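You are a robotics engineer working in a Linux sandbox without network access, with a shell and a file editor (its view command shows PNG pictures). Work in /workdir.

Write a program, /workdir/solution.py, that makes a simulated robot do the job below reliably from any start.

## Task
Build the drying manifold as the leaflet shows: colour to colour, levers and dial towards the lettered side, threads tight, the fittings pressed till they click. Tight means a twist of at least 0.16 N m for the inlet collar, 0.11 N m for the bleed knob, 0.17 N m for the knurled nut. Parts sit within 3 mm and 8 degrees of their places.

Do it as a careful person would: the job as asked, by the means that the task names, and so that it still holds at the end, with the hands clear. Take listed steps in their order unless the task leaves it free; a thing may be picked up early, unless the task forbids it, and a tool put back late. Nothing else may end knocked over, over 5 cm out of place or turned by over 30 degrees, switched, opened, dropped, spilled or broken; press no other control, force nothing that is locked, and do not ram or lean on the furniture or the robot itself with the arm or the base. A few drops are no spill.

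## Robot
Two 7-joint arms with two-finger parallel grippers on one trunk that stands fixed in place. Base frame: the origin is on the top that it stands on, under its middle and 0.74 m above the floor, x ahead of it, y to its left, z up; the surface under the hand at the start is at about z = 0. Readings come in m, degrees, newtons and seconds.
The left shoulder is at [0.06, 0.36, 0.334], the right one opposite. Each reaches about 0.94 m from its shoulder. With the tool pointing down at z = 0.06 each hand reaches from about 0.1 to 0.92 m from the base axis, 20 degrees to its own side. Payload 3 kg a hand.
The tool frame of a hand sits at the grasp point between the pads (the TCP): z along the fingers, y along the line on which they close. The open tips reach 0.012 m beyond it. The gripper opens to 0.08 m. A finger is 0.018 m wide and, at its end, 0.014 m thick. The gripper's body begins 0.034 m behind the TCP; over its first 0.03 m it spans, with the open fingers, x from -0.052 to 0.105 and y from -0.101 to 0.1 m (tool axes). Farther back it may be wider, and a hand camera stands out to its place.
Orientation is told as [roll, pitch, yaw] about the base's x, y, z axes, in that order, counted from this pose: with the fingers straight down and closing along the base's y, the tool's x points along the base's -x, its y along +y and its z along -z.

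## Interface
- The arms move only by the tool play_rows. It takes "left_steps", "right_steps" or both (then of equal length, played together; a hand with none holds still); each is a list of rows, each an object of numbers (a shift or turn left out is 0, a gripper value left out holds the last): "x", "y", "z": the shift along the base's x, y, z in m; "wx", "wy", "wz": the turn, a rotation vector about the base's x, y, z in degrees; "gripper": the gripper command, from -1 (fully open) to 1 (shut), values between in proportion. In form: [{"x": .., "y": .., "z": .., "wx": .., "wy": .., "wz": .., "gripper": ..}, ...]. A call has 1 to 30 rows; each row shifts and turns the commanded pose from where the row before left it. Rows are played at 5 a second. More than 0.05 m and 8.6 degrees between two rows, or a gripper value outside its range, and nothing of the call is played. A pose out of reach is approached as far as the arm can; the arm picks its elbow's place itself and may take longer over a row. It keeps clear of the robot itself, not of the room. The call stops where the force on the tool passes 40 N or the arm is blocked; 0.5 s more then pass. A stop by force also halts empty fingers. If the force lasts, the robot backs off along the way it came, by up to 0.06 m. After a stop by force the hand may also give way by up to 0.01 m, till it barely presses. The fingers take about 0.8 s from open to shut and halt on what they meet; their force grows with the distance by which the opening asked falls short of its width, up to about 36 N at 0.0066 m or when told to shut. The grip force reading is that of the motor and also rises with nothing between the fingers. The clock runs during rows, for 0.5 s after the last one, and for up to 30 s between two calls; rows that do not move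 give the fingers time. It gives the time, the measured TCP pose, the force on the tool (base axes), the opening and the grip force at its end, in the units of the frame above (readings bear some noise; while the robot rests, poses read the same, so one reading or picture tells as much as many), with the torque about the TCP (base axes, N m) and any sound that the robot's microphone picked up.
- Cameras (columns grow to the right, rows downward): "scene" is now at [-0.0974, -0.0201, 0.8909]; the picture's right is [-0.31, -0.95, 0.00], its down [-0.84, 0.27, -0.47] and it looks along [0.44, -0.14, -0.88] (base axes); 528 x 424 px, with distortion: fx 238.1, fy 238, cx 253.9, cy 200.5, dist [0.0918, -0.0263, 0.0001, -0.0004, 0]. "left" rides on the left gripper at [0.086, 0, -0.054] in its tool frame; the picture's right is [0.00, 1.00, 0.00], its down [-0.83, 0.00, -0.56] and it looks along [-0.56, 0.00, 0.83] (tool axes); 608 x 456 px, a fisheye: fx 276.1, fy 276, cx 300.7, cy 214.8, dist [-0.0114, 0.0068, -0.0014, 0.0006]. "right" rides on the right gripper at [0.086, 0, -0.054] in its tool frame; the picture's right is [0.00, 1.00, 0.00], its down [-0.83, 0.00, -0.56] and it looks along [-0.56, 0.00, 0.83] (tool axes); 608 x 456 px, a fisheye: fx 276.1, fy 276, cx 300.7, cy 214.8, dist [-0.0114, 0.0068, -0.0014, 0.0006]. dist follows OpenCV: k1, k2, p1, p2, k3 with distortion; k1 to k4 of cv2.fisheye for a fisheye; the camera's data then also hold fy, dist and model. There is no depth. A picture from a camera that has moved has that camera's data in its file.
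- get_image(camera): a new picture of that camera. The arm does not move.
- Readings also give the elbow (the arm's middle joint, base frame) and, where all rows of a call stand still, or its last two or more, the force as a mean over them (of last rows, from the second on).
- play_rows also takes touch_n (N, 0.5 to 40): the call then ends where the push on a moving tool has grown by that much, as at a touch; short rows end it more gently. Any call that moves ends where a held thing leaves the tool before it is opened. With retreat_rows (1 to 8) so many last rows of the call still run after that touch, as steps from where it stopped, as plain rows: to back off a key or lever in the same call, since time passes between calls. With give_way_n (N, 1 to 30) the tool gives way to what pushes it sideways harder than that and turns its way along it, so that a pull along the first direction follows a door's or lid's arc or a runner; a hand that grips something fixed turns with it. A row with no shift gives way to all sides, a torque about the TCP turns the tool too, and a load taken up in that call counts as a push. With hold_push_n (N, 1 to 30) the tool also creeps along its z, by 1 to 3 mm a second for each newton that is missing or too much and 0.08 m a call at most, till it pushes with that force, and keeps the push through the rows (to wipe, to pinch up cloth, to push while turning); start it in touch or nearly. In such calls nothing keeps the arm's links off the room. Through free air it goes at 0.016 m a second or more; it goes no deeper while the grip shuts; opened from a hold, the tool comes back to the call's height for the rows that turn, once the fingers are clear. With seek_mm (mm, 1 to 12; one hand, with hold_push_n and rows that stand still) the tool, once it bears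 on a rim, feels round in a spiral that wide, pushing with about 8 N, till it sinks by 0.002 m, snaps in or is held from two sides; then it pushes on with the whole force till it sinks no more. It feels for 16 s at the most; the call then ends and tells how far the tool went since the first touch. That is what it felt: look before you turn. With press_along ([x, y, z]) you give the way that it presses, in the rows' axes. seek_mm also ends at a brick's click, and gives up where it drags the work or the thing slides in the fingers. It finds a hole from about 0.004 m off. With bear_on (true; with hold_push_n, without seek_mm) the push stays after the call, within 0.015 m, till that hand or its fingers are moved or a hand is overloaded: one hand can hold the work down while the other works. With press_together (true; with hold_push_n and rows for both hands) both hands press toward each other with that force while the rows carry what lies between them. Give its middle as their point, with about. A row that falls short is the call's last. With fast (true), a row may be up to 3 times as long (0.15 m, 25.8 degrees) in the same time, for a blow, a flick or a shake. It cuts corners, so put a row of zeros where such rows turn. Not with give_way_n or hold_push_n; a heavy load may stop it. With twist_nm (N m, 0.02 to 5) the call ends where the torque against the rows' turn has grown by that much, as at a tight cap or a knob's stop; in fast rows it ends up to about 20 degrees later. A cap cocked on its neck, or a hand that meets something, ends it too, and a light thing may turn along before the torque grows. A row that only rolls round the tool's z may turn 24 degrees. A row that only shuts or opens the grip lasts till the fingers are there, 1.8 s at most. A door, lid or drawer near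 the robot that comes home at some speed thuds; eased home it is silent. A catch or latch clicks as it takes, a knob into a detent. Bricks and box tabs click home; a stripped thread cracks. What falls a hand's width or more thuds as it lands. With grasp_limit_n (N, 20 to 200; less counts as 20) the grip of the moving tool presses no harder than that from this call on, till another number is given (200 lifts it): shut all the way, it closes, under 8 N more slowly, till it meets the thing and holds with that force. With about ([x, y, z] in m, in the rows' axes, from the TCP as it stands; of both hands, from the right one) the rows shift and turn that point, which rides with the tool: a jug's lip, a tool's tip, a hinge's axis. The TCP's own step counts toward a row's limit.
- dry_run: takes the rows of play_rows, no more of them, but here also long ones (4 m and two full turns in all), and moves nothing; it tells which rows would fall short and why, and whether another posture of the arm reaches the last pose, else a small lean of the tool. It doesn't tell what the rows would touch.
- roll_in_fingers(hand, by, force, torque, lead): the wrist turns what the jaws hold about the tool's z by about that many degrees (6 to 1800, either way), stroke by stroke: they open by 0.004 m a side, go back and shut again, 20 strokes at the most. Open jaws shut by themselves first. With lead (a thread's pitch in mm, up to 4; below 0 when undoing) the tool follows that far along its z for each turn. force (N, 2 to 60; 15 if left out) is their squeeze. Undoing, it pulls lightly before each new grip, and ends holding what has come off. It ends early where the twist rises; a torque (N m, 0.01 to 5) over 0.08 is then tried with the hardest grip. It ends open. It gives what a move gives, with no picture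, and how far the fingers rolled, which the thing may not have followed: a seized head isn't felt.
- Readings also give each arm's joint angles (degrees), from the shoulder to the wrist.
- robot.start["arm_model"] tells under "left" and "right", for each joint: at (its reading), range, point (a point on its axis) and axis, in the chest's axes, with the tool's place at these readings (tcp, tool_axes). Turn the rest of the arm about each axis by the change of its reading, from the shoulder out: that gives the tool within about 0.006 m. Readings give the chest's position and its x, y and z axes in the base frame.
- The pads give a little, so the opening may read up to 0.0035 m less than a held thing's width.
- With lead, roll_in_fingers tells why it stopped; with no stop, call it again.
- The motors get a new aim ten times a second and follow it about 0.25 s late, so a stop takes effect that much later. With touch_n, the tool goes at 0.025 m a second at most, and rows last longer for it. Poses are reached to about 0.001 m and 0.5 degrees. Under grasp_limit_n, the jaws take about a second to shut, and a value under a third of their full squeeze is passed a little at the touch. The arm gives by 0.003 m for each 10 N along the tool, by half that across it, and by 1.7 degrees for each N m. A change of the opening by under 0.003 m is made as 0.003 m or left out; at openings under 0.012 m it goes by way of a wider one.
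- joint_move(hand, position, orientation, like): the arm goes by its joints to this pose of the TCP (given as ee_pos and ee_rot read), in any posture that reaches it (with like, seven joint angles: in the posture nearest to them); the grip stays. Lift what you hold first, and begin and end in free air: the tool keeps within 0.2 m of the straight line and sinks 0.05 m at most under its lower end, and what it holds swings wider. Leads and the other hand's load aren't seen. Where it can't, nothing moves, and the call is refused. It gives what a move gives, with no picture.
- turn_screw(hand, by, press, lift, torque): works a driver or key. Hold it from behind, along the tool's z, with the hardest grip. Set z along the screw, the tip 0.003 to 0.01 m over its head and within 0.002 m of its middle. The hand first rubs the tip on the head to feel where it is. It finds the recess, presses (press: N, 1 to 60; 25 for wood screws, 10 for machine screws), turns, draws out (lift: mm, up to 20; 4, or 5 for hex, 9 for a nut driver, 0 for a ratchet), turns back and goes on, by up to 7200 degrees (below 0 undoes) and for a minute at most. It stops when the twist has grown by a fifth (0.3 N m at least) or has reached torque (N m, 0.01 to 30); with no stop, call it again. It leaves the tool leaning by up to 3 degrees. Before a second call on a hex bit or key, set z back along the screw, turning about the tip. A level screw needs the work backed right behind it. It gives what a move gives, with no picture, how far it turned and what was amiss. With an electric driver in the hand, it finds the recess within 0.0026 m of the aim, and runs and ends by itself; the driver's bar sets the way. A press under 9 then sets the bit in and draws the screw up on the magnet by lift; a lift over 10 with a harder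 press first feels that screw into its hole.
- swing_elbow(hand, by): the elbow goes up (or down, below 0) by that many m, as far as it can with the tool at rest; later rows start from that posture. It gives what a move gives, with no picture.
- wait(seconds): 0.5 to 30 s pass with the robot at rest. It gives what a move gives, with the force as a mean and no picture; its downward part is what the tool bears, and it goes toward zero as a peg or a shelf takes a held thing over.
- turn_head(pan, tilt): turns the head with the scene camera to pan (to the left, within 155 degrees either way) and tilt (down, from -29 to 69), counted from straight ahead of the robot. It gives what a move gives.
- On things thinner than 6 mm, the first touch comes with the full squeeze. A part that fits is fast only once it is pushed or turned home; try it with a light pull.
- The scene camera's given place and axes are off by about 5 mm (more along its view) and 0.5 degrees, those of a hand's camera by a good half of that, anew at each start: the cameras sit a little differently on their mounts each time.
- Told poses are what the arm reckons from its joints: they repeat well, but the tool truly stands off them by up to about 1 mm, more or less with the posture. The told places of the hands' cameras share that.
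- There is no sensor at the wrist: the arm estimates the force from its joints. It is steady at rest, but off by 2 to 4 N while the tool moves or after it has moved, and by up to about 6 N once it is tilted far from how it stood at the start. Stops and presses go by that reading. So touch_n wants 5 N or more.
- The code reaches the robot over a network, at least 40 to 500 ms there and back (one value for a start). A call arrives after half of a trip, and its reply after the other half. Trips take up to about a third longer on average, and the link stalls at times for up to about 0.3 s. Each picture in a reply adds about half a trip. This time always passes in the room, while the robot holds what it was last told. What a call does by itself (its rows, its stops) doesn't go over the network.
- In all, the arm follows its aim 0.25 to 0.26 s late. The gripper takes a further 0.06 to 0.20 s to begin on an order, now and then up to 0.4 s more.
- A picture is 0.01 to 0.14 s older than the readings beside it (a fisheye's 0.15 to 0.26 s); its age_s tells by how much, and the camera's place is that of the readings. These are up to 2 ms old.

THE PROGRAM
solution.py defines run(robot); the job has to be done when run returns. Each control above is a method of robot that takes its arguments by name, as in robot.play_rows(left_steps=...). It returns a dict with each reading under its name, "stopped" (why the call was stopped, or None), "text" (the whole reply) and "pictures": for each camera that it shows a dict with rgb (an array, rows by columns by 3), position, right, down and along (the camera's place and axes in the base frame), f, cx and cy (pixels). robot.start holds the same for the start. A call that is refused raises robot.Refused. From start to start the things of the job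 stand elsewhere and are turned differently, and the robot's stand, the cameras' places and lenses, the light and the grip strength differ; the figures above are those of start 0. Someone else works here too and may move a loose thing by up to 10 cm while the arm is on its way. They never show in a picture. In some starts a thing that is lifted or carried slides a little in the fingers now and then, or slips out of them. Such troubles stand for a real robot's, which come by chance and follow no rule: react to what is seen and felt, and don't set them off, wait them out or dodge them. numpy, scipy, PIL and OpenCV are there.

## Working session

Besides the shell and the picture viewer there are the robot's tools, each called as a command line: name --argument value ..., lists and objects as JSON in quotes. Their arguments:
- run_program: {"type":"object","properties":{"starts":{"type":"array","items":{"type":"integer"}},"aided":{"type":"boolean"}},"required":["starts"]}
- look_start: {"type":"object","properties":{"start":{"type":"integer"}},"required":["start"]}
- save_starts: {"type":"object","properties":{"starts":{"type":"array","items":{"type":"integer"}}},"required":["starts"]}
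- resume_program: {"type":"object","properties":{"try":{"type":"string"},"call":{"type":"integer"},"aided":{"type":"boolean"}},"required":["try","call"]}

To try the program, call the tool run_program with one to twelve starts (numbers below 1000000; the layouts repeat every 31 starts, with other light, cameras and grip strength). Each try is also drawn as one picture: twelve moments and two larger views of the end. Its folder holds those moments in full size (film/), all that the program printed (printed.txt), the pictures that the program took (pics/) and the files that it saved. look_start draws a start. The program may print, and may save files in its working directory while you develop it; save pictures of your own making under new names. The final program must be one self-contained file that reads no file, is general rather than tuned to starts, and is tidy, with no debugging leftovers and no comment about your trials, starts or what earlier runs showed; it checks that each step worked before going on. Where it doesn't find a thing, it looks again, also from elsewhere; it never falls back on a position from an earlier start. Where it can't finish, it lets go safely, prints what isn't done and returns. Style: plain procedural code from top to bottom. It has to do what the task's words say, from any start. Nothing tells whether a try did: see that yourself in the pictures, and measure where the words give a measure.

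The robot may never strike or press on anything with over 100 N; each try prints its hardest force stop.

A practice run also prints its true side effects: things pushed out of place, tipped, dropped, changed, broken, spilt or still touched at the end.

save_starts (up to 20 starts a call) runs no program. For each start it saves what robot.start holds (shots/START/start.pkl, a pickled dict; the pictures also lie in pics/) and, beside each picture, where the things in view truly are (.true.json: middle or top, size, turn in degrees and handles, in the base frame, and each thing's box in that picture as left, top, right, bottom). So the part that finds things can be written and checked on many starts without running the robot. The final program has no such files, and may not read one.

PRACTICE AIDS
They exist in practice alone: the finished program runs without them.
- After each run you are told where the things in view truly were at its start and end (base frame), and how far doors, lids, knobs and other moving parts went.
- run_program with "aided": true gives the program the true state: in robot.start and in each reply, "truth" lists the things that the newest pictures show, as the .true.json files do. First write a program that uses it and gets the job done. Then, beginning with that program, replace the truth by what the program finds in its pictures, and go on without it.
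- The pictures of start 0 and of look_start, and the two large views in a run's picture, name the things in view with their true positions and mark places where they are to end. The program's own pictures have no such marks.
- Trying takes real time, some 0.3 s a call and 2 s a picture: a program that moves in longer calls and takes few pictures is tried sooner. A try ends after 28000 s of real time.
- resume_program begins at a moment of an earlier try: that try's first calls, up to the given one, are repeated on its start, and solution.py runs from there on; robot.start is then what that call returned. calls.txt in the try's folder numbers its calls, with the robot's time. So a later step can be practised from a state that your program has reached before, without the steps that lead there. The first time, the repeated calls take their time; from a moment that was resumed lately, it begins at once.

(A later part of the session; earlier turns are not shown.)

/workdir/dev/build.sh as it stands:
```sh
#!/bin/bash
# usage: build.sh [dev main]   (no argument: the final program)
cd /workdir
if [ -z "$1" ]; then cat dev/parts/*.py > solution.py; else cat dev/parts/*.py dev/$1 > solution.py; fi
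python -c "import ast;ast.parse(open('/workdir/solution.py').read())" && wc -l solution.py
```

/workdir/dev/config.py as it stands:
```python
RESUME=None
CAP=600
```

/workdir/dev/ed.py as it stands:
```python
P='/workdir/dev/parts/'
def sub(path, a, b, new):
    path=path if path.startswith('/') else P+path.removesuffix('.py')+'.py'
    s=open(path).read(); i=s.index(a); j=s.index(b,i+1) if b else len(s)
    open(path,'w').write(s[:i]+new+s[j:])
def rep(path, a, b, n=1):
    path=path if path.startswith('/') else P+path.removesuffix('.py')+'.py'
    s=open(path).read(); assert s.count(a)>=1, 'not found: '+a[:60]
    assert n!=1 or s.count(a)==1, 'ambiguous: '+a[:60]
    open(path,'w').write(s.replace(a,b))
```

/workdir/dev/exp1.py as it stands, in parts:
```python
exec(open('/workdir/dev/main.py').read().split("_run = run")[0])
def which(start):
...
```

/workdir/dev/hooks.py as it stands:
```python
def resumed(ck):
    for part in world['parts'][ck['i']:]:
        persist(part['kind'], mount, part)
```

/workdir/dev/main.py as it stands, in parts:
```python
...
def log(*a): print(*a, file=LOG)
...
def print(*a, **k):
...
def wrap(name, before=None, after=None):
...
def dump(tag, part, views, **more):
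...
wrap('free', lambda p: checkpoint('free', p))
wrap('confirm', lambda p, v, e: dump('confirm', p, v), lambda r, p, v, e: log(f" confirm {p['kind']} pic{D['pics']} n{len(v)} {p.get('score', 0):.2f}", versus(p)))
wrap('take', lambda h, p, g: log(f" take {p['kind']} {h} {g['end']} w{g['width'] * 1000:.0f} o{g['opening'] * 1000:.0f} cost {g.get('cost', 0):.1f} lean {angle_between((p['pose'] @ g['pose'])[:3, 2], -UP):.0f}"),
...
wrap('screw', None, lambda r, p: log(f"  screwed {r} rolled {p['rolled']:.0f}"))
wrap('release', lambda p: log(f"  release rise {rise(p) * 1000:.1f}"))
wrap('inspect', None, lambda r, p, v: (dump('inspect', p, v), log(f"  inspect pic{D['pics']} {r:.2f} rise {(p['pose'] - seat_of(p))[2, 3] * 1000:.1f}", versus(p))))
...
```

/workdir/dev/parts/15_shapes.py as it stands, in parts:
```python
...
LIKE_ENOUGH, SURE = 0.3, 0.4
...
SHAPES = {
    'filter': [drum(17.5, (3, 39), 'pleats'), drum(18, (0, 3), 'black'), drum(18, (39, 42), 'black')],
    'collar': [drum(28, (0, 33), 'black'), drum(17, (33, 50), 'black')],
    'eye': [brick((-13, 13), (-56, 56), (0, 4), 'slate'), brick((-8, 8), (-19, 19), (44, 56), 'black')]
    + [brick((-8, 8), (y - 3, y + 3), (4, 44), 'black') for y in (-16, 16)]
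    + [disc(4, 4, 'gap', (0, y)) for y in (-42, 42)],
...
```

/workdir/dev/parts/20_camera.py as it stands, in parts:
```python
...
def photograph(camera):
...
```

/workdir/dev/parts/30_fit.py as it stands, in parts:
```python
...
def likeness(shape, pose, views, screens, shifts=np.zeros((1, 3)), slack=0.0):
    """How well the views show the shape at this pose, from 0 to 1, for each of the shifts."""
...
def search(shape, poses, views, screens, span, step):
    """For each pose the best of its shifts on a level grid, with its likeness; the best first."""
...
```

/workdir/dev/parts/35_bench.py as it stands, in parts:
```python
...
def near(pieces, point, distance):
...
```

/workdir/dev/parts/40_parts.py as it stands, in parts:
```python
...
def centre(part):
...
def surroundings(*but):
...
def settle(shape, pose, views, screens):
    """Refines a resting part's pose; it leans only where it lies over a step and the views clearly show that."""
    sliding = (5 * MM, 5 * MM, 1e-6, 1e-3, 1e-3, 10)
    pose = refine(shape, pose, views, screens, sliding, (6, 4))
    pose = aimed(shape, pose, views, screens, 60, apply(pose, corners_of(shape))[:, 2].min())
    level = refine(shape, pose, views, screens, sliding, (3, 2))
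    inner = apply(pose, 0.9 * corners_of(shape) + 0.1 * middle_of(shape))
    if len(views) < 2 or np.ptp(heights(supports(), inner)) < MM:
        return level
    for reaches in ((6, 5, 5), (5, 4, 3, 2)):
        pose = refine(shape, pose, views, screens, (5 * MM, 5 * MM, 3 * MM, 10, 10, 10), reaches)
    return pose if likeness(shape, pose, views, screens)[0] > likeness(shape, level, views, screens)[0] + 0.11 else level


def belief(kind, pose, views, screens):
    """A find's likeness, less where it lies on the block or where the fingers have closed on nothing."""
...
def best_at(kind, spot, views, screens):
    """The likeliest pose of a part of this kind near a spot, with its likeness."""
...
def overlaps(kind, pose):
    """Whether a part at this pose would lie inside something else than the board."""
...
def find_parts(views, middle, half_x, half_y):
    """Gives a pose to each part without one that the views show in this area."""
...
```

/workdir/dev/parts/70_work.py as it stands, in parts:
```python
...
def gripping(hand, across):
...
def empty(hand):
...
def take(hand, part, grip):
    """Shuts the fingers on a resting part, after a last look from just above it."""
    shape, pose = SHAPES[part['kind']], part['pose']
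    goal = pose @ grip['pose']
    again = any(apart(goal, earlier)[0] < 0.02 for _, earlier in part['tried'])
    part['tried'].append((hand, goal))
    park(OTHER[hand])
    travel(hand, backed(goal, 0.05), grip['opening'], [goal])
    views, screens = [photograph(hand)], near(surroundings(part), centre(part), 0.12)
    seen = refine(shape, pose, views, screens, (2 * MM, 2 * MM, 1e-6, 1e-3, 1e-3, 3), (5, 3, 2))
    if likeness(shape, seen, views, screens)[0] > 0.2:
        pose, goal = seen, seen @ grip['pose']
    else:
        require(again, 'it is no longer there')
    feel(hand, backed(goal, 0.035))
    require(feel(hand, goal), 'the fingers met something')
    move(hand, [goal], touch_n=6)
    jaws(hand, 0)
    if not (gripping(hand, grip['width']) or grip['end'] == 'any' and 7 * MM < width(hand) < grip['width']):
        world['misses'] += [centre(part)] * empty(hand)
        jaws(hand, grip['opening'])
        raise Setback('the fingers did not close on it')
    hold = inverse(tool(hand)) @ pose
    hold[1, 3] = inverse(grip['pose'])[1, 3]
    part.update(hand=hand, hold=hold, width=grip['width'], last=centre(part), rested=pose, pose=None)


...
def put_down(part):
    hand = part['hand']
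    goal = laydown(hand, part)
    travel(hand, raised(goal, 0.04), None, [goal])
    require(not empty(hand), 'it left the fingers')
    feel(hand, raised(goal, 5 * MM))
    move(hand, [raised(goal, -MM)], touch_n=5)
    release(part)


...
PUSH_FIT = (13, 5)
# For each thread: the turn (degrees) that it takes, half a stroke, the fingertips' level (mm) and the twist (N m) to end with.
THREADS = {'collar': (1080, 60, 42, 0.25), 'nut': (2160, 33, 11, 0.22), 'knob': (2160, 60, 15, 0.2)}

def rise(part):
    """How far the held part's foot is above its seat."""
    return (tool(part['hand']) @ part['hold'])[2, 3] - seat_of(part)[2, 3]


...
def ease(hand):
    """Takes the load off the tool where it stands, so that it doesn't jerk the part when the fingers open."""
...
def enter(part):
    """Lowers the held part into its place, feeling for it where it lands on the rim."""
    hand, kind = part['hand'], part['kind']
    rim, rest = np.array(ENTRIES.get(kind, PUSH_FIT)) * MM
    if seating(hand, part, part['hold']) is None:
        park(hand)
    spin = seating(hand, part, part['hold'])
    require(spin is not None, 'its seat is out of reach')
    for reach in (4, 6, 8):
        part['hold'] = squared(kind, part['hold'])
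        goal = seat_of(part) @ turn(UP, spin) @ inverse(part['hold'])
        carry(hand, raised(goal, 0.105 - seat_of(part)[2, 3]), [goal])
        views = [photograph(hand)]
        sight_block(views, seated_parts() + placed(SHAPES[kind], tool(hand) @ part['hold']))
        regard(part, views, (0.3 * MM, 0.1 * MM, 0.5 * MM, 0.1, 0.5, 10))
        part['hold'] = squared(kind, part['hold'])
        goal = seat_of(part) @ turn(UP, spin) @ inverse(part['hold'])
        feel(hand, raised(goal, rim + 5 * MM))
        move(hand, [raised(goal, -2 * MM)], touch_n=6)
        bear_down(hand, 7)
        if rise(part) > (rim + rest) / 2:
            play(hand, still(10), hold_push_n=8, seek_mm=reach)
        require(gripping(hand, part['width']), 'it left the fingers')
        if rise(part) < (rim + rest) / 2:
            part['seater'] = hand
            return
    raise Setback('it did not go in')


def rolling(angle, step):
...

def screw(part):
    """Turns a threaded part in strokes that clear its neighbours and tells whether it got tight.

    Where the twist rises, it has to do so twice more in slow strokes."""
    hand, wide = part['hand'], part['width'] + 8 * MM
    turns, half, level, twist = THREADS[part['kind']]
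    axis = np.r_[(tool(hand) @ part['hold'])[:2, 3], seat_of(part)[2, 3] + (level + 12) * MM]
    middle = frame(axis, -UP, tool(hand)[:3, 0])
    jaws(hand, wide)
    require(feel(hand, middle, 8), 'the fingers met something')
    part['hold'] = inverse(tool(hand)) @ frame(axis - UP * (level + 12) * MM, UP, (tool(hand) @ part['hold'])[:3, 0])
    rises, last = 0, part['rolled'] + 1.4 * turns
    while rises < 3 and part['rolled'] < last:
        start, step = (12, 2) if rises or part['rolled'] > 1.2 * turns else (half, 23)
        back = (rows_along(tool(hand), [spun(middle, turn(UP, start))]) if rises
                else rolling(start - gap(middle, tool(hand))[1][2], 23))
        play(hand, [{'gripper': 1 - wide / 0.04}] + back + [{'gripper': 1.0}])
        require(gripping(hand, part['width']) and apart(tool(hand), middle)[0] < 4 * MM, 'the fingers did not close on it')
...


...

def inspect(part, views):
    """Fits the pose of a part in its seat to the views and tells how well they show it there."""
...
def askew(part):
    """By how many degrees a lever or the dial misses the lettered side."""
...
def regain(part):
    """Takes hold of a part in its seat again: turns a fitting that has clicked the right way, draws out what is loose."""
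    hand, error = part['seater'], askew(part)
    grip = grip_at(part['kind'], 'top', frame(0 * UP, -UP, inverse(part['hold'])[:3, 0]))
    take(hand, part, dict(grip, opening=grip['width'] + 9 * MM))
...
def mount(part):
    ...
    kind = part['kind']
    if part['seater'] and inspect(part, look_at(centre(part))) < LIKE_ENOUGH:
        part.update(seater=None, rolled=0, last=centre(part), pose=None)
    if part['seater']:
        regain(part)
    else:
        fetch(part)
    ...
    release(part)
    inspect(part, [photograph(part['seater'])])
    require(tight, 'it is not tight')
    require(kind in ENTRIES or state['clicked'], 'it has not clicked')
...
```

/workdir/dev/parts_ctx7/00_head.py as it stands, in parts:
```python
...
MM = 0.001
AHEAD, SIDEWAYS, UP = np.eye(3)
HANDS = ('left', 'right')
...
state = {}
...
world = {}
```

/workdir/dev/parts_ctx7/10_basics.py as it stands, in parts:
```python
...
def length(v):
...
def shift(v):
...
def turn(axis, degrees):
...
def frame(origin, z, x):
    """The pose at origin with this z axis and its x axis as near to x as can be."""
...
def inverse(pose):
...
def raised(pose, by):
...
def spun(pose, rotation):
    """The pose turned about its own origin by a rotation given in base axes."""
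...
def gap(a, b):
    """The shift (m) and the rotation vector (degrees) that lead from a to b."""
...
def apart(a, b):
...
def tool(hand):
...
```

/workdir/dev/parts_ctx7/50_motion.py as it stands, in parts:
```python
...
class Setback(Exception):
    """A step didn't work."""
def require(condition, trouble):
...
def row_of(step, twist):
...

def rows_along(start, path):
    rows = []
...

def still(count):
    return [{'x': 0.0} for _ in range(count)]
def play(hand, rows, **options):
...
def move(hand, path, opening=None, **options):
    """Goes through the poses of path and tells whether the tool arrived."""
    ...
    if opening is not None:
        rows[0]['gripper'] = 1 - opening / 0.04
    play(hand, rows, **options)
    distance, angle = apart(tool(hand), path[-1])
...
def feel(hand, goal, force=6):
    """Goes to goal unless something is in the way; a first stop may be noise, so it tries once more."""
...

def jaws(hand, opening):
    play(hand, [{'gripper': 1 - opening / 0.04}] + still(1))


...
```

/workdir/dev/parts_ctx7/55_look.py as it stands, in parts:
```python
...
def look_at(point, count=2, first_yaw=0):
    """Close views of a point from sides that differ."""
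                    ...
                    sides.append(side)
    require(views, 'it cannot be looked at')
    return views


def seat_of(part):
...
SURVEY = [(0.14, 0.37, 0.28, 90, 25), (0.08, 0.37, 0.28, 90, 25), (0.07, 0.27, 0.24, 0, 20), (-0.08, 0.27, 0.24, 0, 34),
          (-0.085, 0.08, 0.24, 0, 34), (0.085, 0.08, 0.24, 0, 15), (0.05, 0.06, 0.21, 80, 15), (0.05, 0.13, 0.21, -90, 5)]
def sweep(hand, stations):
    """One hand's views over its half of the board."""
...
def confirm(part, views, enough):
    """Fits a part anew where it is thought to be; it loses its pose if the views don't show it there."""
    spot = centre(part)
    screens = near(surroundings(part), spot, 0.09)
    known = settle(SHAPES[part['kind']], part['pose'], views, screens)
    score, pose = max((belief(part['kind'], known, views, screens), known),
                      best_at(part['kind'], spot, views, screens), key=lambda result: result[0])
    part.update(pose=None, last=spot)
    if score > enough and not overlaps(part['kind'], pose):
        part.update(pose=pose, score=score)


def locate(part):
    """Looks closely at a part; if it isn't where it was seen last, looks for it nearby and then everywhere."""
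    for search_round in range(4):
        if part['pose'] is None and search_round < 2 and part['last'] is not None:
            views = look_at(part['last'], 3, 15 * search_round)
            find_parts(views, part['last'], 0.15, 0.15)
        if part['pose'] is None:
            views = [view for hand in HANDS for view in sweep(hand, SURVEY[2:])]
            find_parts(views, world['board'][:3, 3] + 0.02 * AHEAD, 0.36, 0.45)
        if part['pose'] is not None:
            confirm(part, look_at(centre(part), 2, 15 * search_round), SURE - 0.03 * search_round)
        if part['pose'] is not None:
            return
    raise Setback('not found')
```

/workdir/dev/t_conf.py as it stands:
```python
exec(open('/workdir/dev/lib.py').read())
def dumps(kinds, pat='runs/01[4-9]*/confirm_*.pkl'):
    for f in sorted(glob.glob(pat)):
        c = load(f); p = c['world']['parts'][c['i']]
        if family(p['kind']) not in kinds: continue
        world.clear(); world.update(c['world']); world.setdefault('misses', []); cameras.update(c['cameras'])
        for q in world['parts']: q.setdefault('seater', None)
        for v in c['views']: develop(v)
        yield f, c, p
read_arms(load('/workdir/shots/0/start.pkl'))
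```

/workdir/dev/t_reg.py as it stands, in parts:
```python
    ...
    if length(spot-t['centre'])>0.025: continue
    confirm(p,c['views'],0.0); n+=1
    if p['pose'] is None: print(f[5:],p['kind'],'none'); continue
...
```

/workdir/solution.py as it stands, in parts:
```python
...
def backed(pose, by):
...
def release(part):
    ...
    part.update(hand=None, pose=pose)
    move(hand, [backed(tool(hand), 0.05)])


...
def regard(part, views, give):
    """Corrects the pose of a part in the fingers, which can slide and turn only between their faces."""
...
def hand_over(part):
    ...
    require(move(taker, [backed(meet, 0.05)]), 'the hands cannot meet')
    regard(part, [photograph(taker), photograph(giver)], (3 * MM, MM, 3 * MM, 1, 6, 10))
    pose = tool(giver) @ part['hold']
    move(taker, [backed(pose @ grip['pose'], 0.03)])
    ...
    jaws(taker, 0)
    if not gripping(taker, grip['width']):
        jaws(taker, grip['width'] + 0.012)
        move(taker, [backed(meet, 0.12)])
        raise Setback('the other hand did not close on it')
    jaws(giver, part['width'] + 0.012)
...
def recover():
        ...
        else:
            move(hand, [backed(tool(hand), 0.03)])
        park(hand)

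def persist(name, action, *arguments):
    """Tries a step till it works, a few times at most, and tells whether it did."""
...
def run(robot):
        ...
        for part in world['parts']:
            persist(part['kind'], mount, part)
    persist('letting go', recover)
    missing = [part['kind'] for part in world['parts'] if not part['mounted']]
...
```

```bash
cd /workdir; export OMP_NUM_THREADS=1 OPENBLAS_NUM_THREADS=1; cat > /tmp/e.py <<'E'
exec(open('/workdir/dev/ed.py').read())
rep('40_parts','''    return pose if likeness(shape, pose, views, screens)[0] > likeness(shape, level, views, screens)[0] + 0.11 else level
''','''    margin = 0 if 0.05 < abs(level[2, 2]) < 0.998 else 0.11
    return pose if likeness(shape, pose, views, screens)[0] > likeness(shape, level, views, screens)[0] + margin else level
''')
sub('50_motion','def rows_along(','def still(','''def rows_along(start, path, stride=0.048):
    rows = []
    for pose in path:
        step, twist = gap(start, pose)
        count = int(max(length(step) / stride, length(twist) / 8.4)) + 1
        rows += [row_of(step / count, twist / count) for _ in range(count)]
        start = pose
    return rows


''')
rep('50_motion','''def jaws(hand, opening):''','''def creep(hand, goal, force):
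    """Goes slowly towards goal till it touches something."""
    play(hand, rows_along(tool(hand), [goal], 2 * MM), touch_n=force)


def jaws(hand, opening):''')
rep('70_work',"    move(hand, [raised(goal, -MM)], touch_n=5)\n","    creep(hand, raised(goal, -MM), 5)\n")
rep('70_work',"        move(hand, [raised(goal, -2 * MM)], touch_n=6)\n","        creep(hand, raised(goal, -2 * MM), 6)\n")
sub('70_work','# For each thread:','def rise(','''# For each thread: the turn (degrees) that it takes, half a stroke, and the fingertips' level (mm).
THREADS = {'collar': (1100, 60, 42), 'nut': (2200, 33, 11), 'knob': (2200, 60, 15)}


''')
sub('70_work','def screw(','def inspect(','''def stroke(part, middle, half, step):
    """Takes a new grip on a threaded part and turns it on, till the twist passes what any of the threads needs."""
    hand = part['hand']
    back = rolling(half - gap(middle, tool(hand))[1][2], 23)
    if step < 23:
        back = rows_along(tool(hand), [spun(middle, turn(UP, half))])
    play(hand, [gripper(part['width'] + 8 * MM)] + back + [gripper(0)])
    require(gripping(hand, part['width']) and apart(tool(hand), middle)[0] < 4 * MM, 'the fingers did not close on it')
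    play(hand, rolling(-2 * half, step), twist_nm=0.3)
    part['rolled'] += max(half - gap(middle, tool(hand))[1][2], half / 3)


def held_twist(part, middle):
    """The twist with which a threaded part holds against a short, slow stroke, read at rest against the open hand."""
    hand = part['hand']
    stroke(part, middle, 6, 1.01)
    loaded = play(hand, still(4))[hand + '_moment'][2]
    return loaded - play(hand, [gripper(part['width'] + 8 * MM)] + still(3))[hand + '_moment'][2]


def screw(part):
    """Turns a threaded part in strokes that clear its neighbours and tells whether it got tight."""
    hand, (turns, half, level) = part['hand'], THREADS[part['kind']]
    pose = tool(hand) @ part['hold']
    foot = np.r_[pose[:2, 3], seat_of(part)[2, 3]]
    middle = frame(foot + UP * (level + 12) * MM, -UP, tool(hand)[:3, 0])
    jaws(hand, part['width'] + 8 * MM)
    require(feel(hand, middle, 8), 'the fingers met something')
    part['hold'] = inverse(tool(hand)) @ frame(foot, UP, pose[:3, 0])
    twists, last = [0], part['rolled'] + 1.5 * turns
    while sum(twists[-2:]) < 0.26 or len(twists) < 3:
        if part['rolled'] > last:
            return False
        stroke(part, middle, half, 23)
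        if part['rolled'] > turns:
            twists.append(held_twist(part, middle))
    return True


def press(part):
    """Presses a fitting till it clicks; if it doesn't, rocks it between the fingers' faces, as it may sit askew."""
    hand = part['hand']
    for force, rock in ((26, 0), (30, 0), (28, 4), (28, -8), (28, 12), (28, -16)):
        if not state['clicked']:
            pivot = shift((inverse(tool(hand)) @ seat_of(part))[2, 3] * UP + 9 * MM * -UP)
            rocked = tool(hand) @ pivot @ turn(SIDEWAYS, rock) @ inverse(pivot)
            play(hand, rows_along(tool(hand), [rocked], 0.4 * MM) + still(9), hold_push_n=force, give_way_n=4)
    ease(hand)


''')
rep('50_motion','''def still(count):''','''def gripper(opening):
    return {'gripper': 1 - opening / 0.04}


def still(count):''')
rep('50_motion',"        rows[0]['gripper'] = 1 - opening / 0.04\n","        rows[0].update(gripper(opening))\n")
rep('50_motion',"    play(hand, [{'gripper': 1 - opening / 0.04}] + still(1))\n","    play(hand, [gripper(opening)] + still(1))\n")
rep('70_work','''        world['misses'] += [centre(part)] * empty(hand)
        jaws(hand, grip['opening'])
''','''        if empty(hand):
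            world['misses'].append(centre(part))
            part.update(last=centre(part), pose=None, seater=None, rolled=0)
        jaws(hand, grip['opening'])
''')
rep('70_work','''    if part['seater'] and inspect(part, look_at(centre(part))) < LIKE_ENOUGH:
        part.update(seater=None, rolled=0, last=centre(part), pose=None)
    if part['seater']:
        regain(part)
''','''    if part['seater']:
        regain(part)
''')
rep('70_work','''    hand, error = part['seater'], askew(part)
''','''    inspect(part, look_at(centre(part)))
    hand, error = part['seater'], askew(part)
''')
rep('70_work',"    inspect(part, [photograph(part['seater'])])\n","    inspect(part, look_at(centre(part)) if kind == 'gauge' else [photograph(part['seater'])])\n")
sub('55_look','def locate(',None,'''def locate(part):
    """Looks closely at a part; if it isn't where it was seen last, looks for it nearby and then everywhere."""
    for search_round in range(3):
        if part['pose'] is None and search_round < 2 and part['last'] is not None:
            find_parts(look_at(part['last'], 3, 15 * search_round), part['last'], 0.15, 0.15)
        if part['pose'] is None:
            views = [view for hand in HANDS for view in sweep(hand, SURVEY[2:])]
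            find_parts(views, world['board'][:3, 3] + 0.02 * AHEAD, 0.36, 0.45)
        if part['pose'] is not None:
            confirm(part, look_at(centre(part), 2, 15 * search_round))
        if part['pose'] is not None:
            return
    raise Setback('not found')
''')
E
python /tmp/e.py; grep -n "misses\|enough" dev/parts/*.py dev/main.py
```

```text
dev/parts/40_parts.py:120:    odd = heights(supports(), middle[None])[0] > BLOCK_TOP - MM or any(length(middle - miss) < 0.01 for miss in world['misses'])
dev/parts/55_look.py:102:def confirm(part, views, enough):
dev/parts/55_look.py:110:    if score > enough and not overlaps(part['kind'], pose):
dev/parts/70_work.py:38:            world['misses'].append(centre(part))
dev/parts/70_work.py:295:    """By how many degrees a lever or the dial misses the lettered side."""
dev/parts/70_work.py:380:    world.update(parts=kit(), cloths=[], misses=[])
```

```bash
cd /workdir; export OMP_NUM_THREADS=1 OPENBLAS_NUM_THREADS=1; cat > /tmp/e.py <<'E'
exec(open('/workdir/dev/ed.py').read())
sub('70_work','def stroke(','def screw(','''def wind(part, middle, half, step, **options):
    """Takes a new grip on a threaded part and turns it on, from half degrees before the middle to as many beyond it."""
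    hand = part['hand']
    play(hand, [gripper(part['width'] + 8 * MM)] + rolling(half - gap(middle, tool(hand))[1][2], 23) + [gripper(0)])
    require(gripping(hand, part['width']) and apart(tool(hand), middle)[0] < 4 * MM, 'the fingers did not close on it')
    play(hand, rolling(-2 * half, step), **options)
    part['rolled'] += max(half - gap(middle, tool(hand))[1][2], half / 3)


def held_twist(part, middle):
    """The twist with which a threaded part holds against a short, slow stroke, read at rest against the open hand."""
    hand = part['hand']
    wind(part, middle, 6, 1.01)
    loaded = play(hand, still(4))[hand + '_moment'][2]
    return loaded - play(hand, [gripper(part['width'] + 8 * MM)] + still(3))[hand + '_moment'][2]


''')
rep('70_work',"        stroke(part, middle, half, 23)\n","        wind(part, middle, half, 23, twist_nm=0.3)\n")
rep('70_work','''    for force, rock in ((26, 0), (30, 0), (28, 4), (28, -8), (28, 12), (28, -16)):
        if not state['clicked']:
            pivot = shift((inverse(tool(hand)) @ seat_of(part))[2, 3] * UP + 9 * MM * -UP)
''','''    for force, rock in ((26, 0), (30, 0), (28, 4), (28, 4), (28, -12), (28, -4)):
        if not state['clicked']:
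            pivot = shift(UP * ((inverse(tool(hand)) @ seat_of(part))[2, 3] - 9 * MM))
''')
rep('55_look',"def confirm(part, views, enough):","def confirm(part, views):")
rep('55_look',"    if score > enough and","    if score > SURE and")
rep('55_look','''    require(views, 'it cannot be looked at')
    return views
''','''    return views
''')
rep('55_look','''    spot = centre(part)
    screens = near(surroundings(part), spot, 0.09)
    known = settle(SHAPES[part['kind']], part['pose'], views, screens)
    score, pose = max((belief(part['kind'], known, views, screens), known),
                      best_at(part['kind'], spot, views, screens), key=lambda result: result[0])
    part.update(pose=None, last=spot)
    if score > SURE and not overlaps(part['kind'], pose):
        part.update(pose=pose, score=score)
''','''    kind, spot, pose = part['kind'], centre(part), part['pose']
    screens = near(surroundings(part), spot, 0.09)
    part.update(pose=None, last=spot)
    if not views:
        world['misses'].append(spot)
        return
    pose = settle(SHAPES[kind], pose, views, screens)
    score, pose = max((belief(kind, pose, views, screens), pose), best_at(kind, spot, views, screens), key=lambda result: result[0])
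    if score > SURE and not overlaps(kind, pose):
        part.update(pose=pose, score=score)
''')
rep('/workdir/dev/main.py',"lambda p, v, e: dump('confirm', p, v), lambda r, p, v, e:","lambda p, v: dump('confirm', p, v), lambda r, p, v:")
rep('/workdir/dev/main.py',"wrap('release'","wrap('held_twist', None, lambda r, p, m: log(f\"  twist {r:.2f} at {p['rolled']:.0f}\"))\nwrap('release'")
rep('/workdir/dev/t_reg.py',"confirm(p,c['views'],0.0)","SURE=0; confirm(p,c['views'])")
E
python /tmp/e.py; python dev/lg.py 021_start5 | grep -A12 -B3 'blue tail: it is no' | cut -c1-200; for s in 0 1 2 3 5 7 8 9 10; do python dev/lg.py 021_start$s | grep -E '^!!' | sed "s/^/$s /"; done | grep -v -E 'not found|no hand|clicked|met something' 
```

```text
 confirm blue tail pic160 n2 0.74 at [257.9 0.6 17.4] tilt 84 err [-0.1 -0.4 -0.6] tt 90
 take blue tail right foot w17 o31 cost 0.5 lean 6
 #1111 joint_move l hand: left, position: [0.33, 0.68, 0.33], orientation: [0, 0, 30], like: [-20.0, -25.0, -28.0, 142.0, -13.0, 61.0, -9.0] p[330. 679.8 330.2] f[0.0, 1.1, 0.7] w79.6
!! blue tail: it is no longer there
== mount 14 blue tail call 1120 t 2245 real 2175
 confirm blue tail pic163 n2 0.74 nopose true [[0.209, -0.049, 0.018]]
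 #1138 joint_move r hand: right, position: [0.33, -0.68, 0.33], orientation: [0, 0, -30], like: [-20.0, -25.0, -28.0, 142.0, -13.0, 61.0, -9.0] p[330. -679.8 330.1] f[0.1, 0.6, 2.6] w80.0
 confirm blue tail pic168 n2 0.73 at [209.6 -49.4 17.4] tilt 90 err [0.6 -0.4 -0.6] tt 90
 take blue tail left foot w17 o31 cost 0.0 lean 0
 taken pic169 w15.6
 regard after pic171 0.37 at [380.2 -8.5 224.3] tilt 51 err [0.2 1.5 0.3] tt 45
 #1170 joint_move l hand: left, position: [0.33, 0.68, 0.33], orientation: [0, 0, 30], like: [-20.0, -25.0, -28.0, 142.0, -13.0, 61.0, -9.0] p[330.1 679.4 330.2] f[0.2, -0.1, 0.8] w28.6
 handed w10.6
 regard after pic172 0.30 at [367.4 -108.9 128.5] tilt 0 err [0.4 0.1 -0.5] tt 0
 #1176 r row 2: touch p[367.7 -107.6 111.8] f[-1.9, 0.5, 3.0] w10.6
 #1177 r hp7 p[367.8 -107.5 111.6] f[-2.5, -0.1, 7.0] w10.6
0 !! nut: the fingers did not close on it
0 !! nut: the fingers did not close on it
0 !! nut: the fingers did not close on it
0 !! nut: it cannot be looked at
0 !! nut: it cannot be looked at
0 !! Not done: nut
1 !! green valve: it is no longer there
2 !! The manifold is built.
3 !! knob: it is not tight
3 !! The manifold is built.
5 !! stopper: it is no longer there
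5 !! blue tail: it is no longer there
5 !! Not done: stopper
7 !! nut: stopped on the way
7 !! green valve: the other hand did not close on it
7 !! The manifold is built.
8 !! nut: it is not tight
8 !! knob: it is no longer there
8 !! The manifold is built.
9 !! green valve: it does not face the lettered side
9 !! The manifold is built.
10 !! knob: it is not tight
10 !! red valve: it is no longer there
10 !! red valve: the fingers did not close on it
```

```bash
cd /workdir; python dev/lg.py 021_start7 | grep -B9 -A4 -E 'stopped on the way|other hand did' | cut -c1-220; for s in 0 1 2 3 5 7 8 9 10; do python dev/lg.py 021_start$s | grep -E '40N|blocked|thud|crack|pop' | sed "s/^/$s /" | cut -c1-170; done
```

```text
 entered rise 4.2
 #200 l hp4, give_way_n: 4 p[434.3 -172.1 106.] f[-1.6, 1.1, 4.1] w15.4
 release rise 4.2
 inspect pic40 0.67 rise 0.5 at [433.8 -172.5 77.8] tilt 0 err [-0.2 -1.5 0.8] tt 0 yaw -0 true 0.0
== mount 3 nut call 203 t 422 real 593
 confirm nut pic42 n2 0.77 at [203.4 -134. 18.6] tilt 0 err [-0.6 -1. -0.4] tt 0
 take nut left top w25 o39 cost 0.0 lean 0
 taken pic43 w23.7
 #222 l row 6: the held thing left the tool, heard: thud p[272.7 -133.2 156.6] f[0.6, -0.3, -1.0] w0.0
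!! nut: stopped on the way
== mount 3 nut call 226 t 468 real 626
 confirm nut pic48 n2 0.79 at [246.3 -133.3 18.6] tilt 0 err [-0.7 -0.3 -0.4] tt 0
 take nut left top w25 o39 cost 0.0 lean 0
 taken pic49 w23.7
--
 put down green valve w10.6
 #916 l row 3: touch p[237. 4.5 24.4] f[0.1, -1.6, -0.9] w10.6
 release rise -17.2
 #921 joint_move l hand: left, position: [0.33, 0.68, 0.33], orientation: [0, 0, 30], like: [-20.0, -25.0, -28.0, 142.0, -13.0, 61.0, -9.0] p[329.9 679.5 330.2] f[-1.0, -0.9, -1.8] w20.5
 confirm green valve pic121 n2 0.76 at [260.1 -0.4 17.5] tilt 90 err [-0.9 0.6 0.5] tt 90
 take green valve left foot w12 o26 cost 0.0 lean 0
 taken pic122 w10.3
 regard after pic124 0.16 at [377.3 -20.2 230.6] tilt 38 err [0.3 7.8 11.6] tt 92
 #946 r row 2: touch p[381.9 -35.7 249.2] f[1.0, 1.0, -1.7] w32.0
!! green valve: the other hand did not close on it
 put down green valve w10.8
 #958 l row 1: touch p[239.6 2.1 58.8] f[-0.4, -1.6, -0.5] w10.8
 #959 l row 1: touch p[239.7 2.3 58.8] f[-0.3, -1.8, 0.1] w10.8
 #960 l row 1: touch p[239.7 2. 58.7] f[-0.3, -1.8, 0.6] w10.8
1  #481 r row 1: 40N p[431.9 -105.5 73.9] f[0.1, 0.7, 0.5] w24.5
3  #538 l row 1: 40N p[433.2 -306.2 72.5] f[-1.4, 2.0, -0.9] w24.8
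3  #796 r hp26, give_way_n: 4 row 3: 40N p[368.2 -156.9 62.3] f[-2.1, -0.7, 0.3] w18.7
5  #972 l hp26, give_way_n: 4 row 3: 40N, heard: snap p[366.9 -204. 75.6] f[1.2, 0.7, 0.7] w19.6
7  #222 l row 6: the held thing left the tool, heard: thud p[272.7 -133.2 156.6] f[0.6, -0.3, -1.0] w0.0
7  #461 r row 1: 40N p[431.4 -302.6 72.6] f[1.4, 0.0, -2.5] w24.6
7  #768 r row 1: 40N p[366.2 -103.9 91.4] f[0.7, 0.5, -0.4] w19.3
```

```bash
cd /workdir; python - <<'E'
import re,glob,collections
h=collections.defaultdict(list); e=collections.defaultdict(list); ins=collections.defaultdict(list)
for f in sorted(glob.glob('runs/021_start*/log.txt')):
    if 'start4/' in f: continue
    kind=None
    L=open(f).read().split('\n')
    for l in L:
        m=re.match(r'== mount \d+ (.*) call',l)
        if m: kind=m[1].split()[-1] if 'red' not in m[1] else m[1]
        m=re.search(r'regard after pic\d+ (\S+) at \[ *(\S+) +(\S+) +(\S+) *\]',l)
        if m: (h if float(m[4])>190 else e)[kind].append(float(m[1]))
        m=re.search(r'inspect pic\d+ (\S+)',l)
        if m: ins[kind].append(float(m[1]))
for n,d in (('hand',h),('enter',e),('insp',ins)):
    for k,v in d.items(): print(n,k,len(v),sorted(v)[:6],max(v))
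E
```

```text
hand knob 3 [0.3, 0.35, 0.35] 0.35
hand gauge 7 [0.32, 0.34, 0.4, 0.43, 0.44, 0.46] 0.56
hand stopper 16 [0.48, 0.48, 0.5, 0.5, 0.51, 0.51] 0.65
hand red valve 8 [0.4, 0.43, 0.44, 0.46, 0.46, 0.49] 0.53
hand valve 15 [0.16, 0.41, 0.41, 0.41, 0.43, 0.45] 0.52
hand red tail 7 [0.35, 0.4, 0.41, 0.42, 0.44, 0.46] 0.49
hand tail 20 [0.31, 0.33, 0.37, 0.37, 0.37, 0.39] 0.48
hand nut 1 [0.63] 0.63
enter filter 9 [0.26, 0.34, 0.35, 0.37, 0.4, 0.4] 0.45
enter collar 9 [0.37, 0.4, 0.4, 0.42, 0.43, 0.43] 0.5
enter eye 9 [0.42, 0.53, 0.53, 0.56, 0.6, 0.61] 0.63
enter nut 17 [0.64, 0.65, 0.66, 0.69, 0.7, 0.7] 0.74
enter knob 9 [0.17, 0.18, 0.2, 0.2, 0.2, 0.25] 0.33
enter gauge 9 [0.16, 0.18, 0.2, 0.21, 0.21, 0.23] 0.27
enter stopper 21 [0.16, 0.19, 0.22, 0.22, 0.23, 0.23] 0.38
enter red valve 9 [0.34, 0.35, 0.39, 0.39, 0.41, 0.42] 0.49
enter valve 23 [0.16, 0.29, 0.33, 0.34, 0.35, 0.36] 0.58
enter red tail 8 [0.19, 0.2, 0.26, 0.28, 0.29, 0.33] 0.41
enter tail 24 [0.16, 0.16, 0.17, 0.18, 0.18, 0.19] 0.43
insp filter 9 [0.21, 0.45, 0.46, 0.46, 0.47, 0.47] 0.5
insp collar 9 [0.37, 0.37, 0.38, 0.39, 0.39, 0.4] 0.49
insp eye 9 [0.52, 0.54, 0.57, 0.59, 0.63, 0.66] 0.68
insp nut 19 [0.47, 0.56, 0.58, 0.59, 0.64, 0.64] 0.9
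insp knob 13 [0.38, 0.4, 0.41, 0.41, 0.43, 0.43] 0.73
insp gauge 9 [0.17, 0.26, 0.27, 0.29, 0.3, 0.3] 0.33
insp stopper 25 [0.38, 0.38, 0.39, 0.39, 0.39, 0.4] 0.56
insp red valve 10 [0.26, 0.28, 0.45, 0.47, 0.48, 0.49] 0.52
insp valve 25 [0.22, 0.3, 0.39, 0.43, 0.45, 0.46] 0.57
insp red tail 8 [0.21, 0.39, 0.4, 0.41, 0.42, 0.43] 0.46
insp tail 25 [0.04, 0.05, 0.16, 0.17, 0.32, 0.35] 0.52
```

```bash
cd /workdir; cat > /tmp/e.py <<'E'
exec(open('/workdir/dev/ed.py').read())
rep('70_work','''    regard(part, [photograph(taker), photograph(giver)], (3 * MM, MM, 3 * MM, 1, 6, 10))
''','''    seen = regard(part, [photograph(taker), photograph(giver)], (3 * MM, MM, 3 * MM, 1, 6, 10))
    require(seen > 0.22, 'it has turned in the fingers')
''')
rep('70_work','''    if not gripping(taker, grip['width']):
        jaws(taker, grip['width'] + 0.012)
        move(taker, [backed(meet, 0.12)])
''','''    if not gripping(taker, grip['width']):
        jaws(taker, grip['width'] + 0.012)
''')
rep('70_work',"            move(hand, [backed(tool(hand), 0.03)])\n","            move(hand, [backed(tool(hand), 0.05)])\n")
rep('70_work',"            persist(part['kind'], mount, part)\n","            if not persist(part['kind'], mount, part):\n                break\n")
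E
python /tmp/e.py; echo -e "RESUME=None\nCAP=3900" > dev/config.py; dev/build.sh main.py; python -m pyflakes solution.py 2>/dev/null | head
```

```text
1869 solution.py
```

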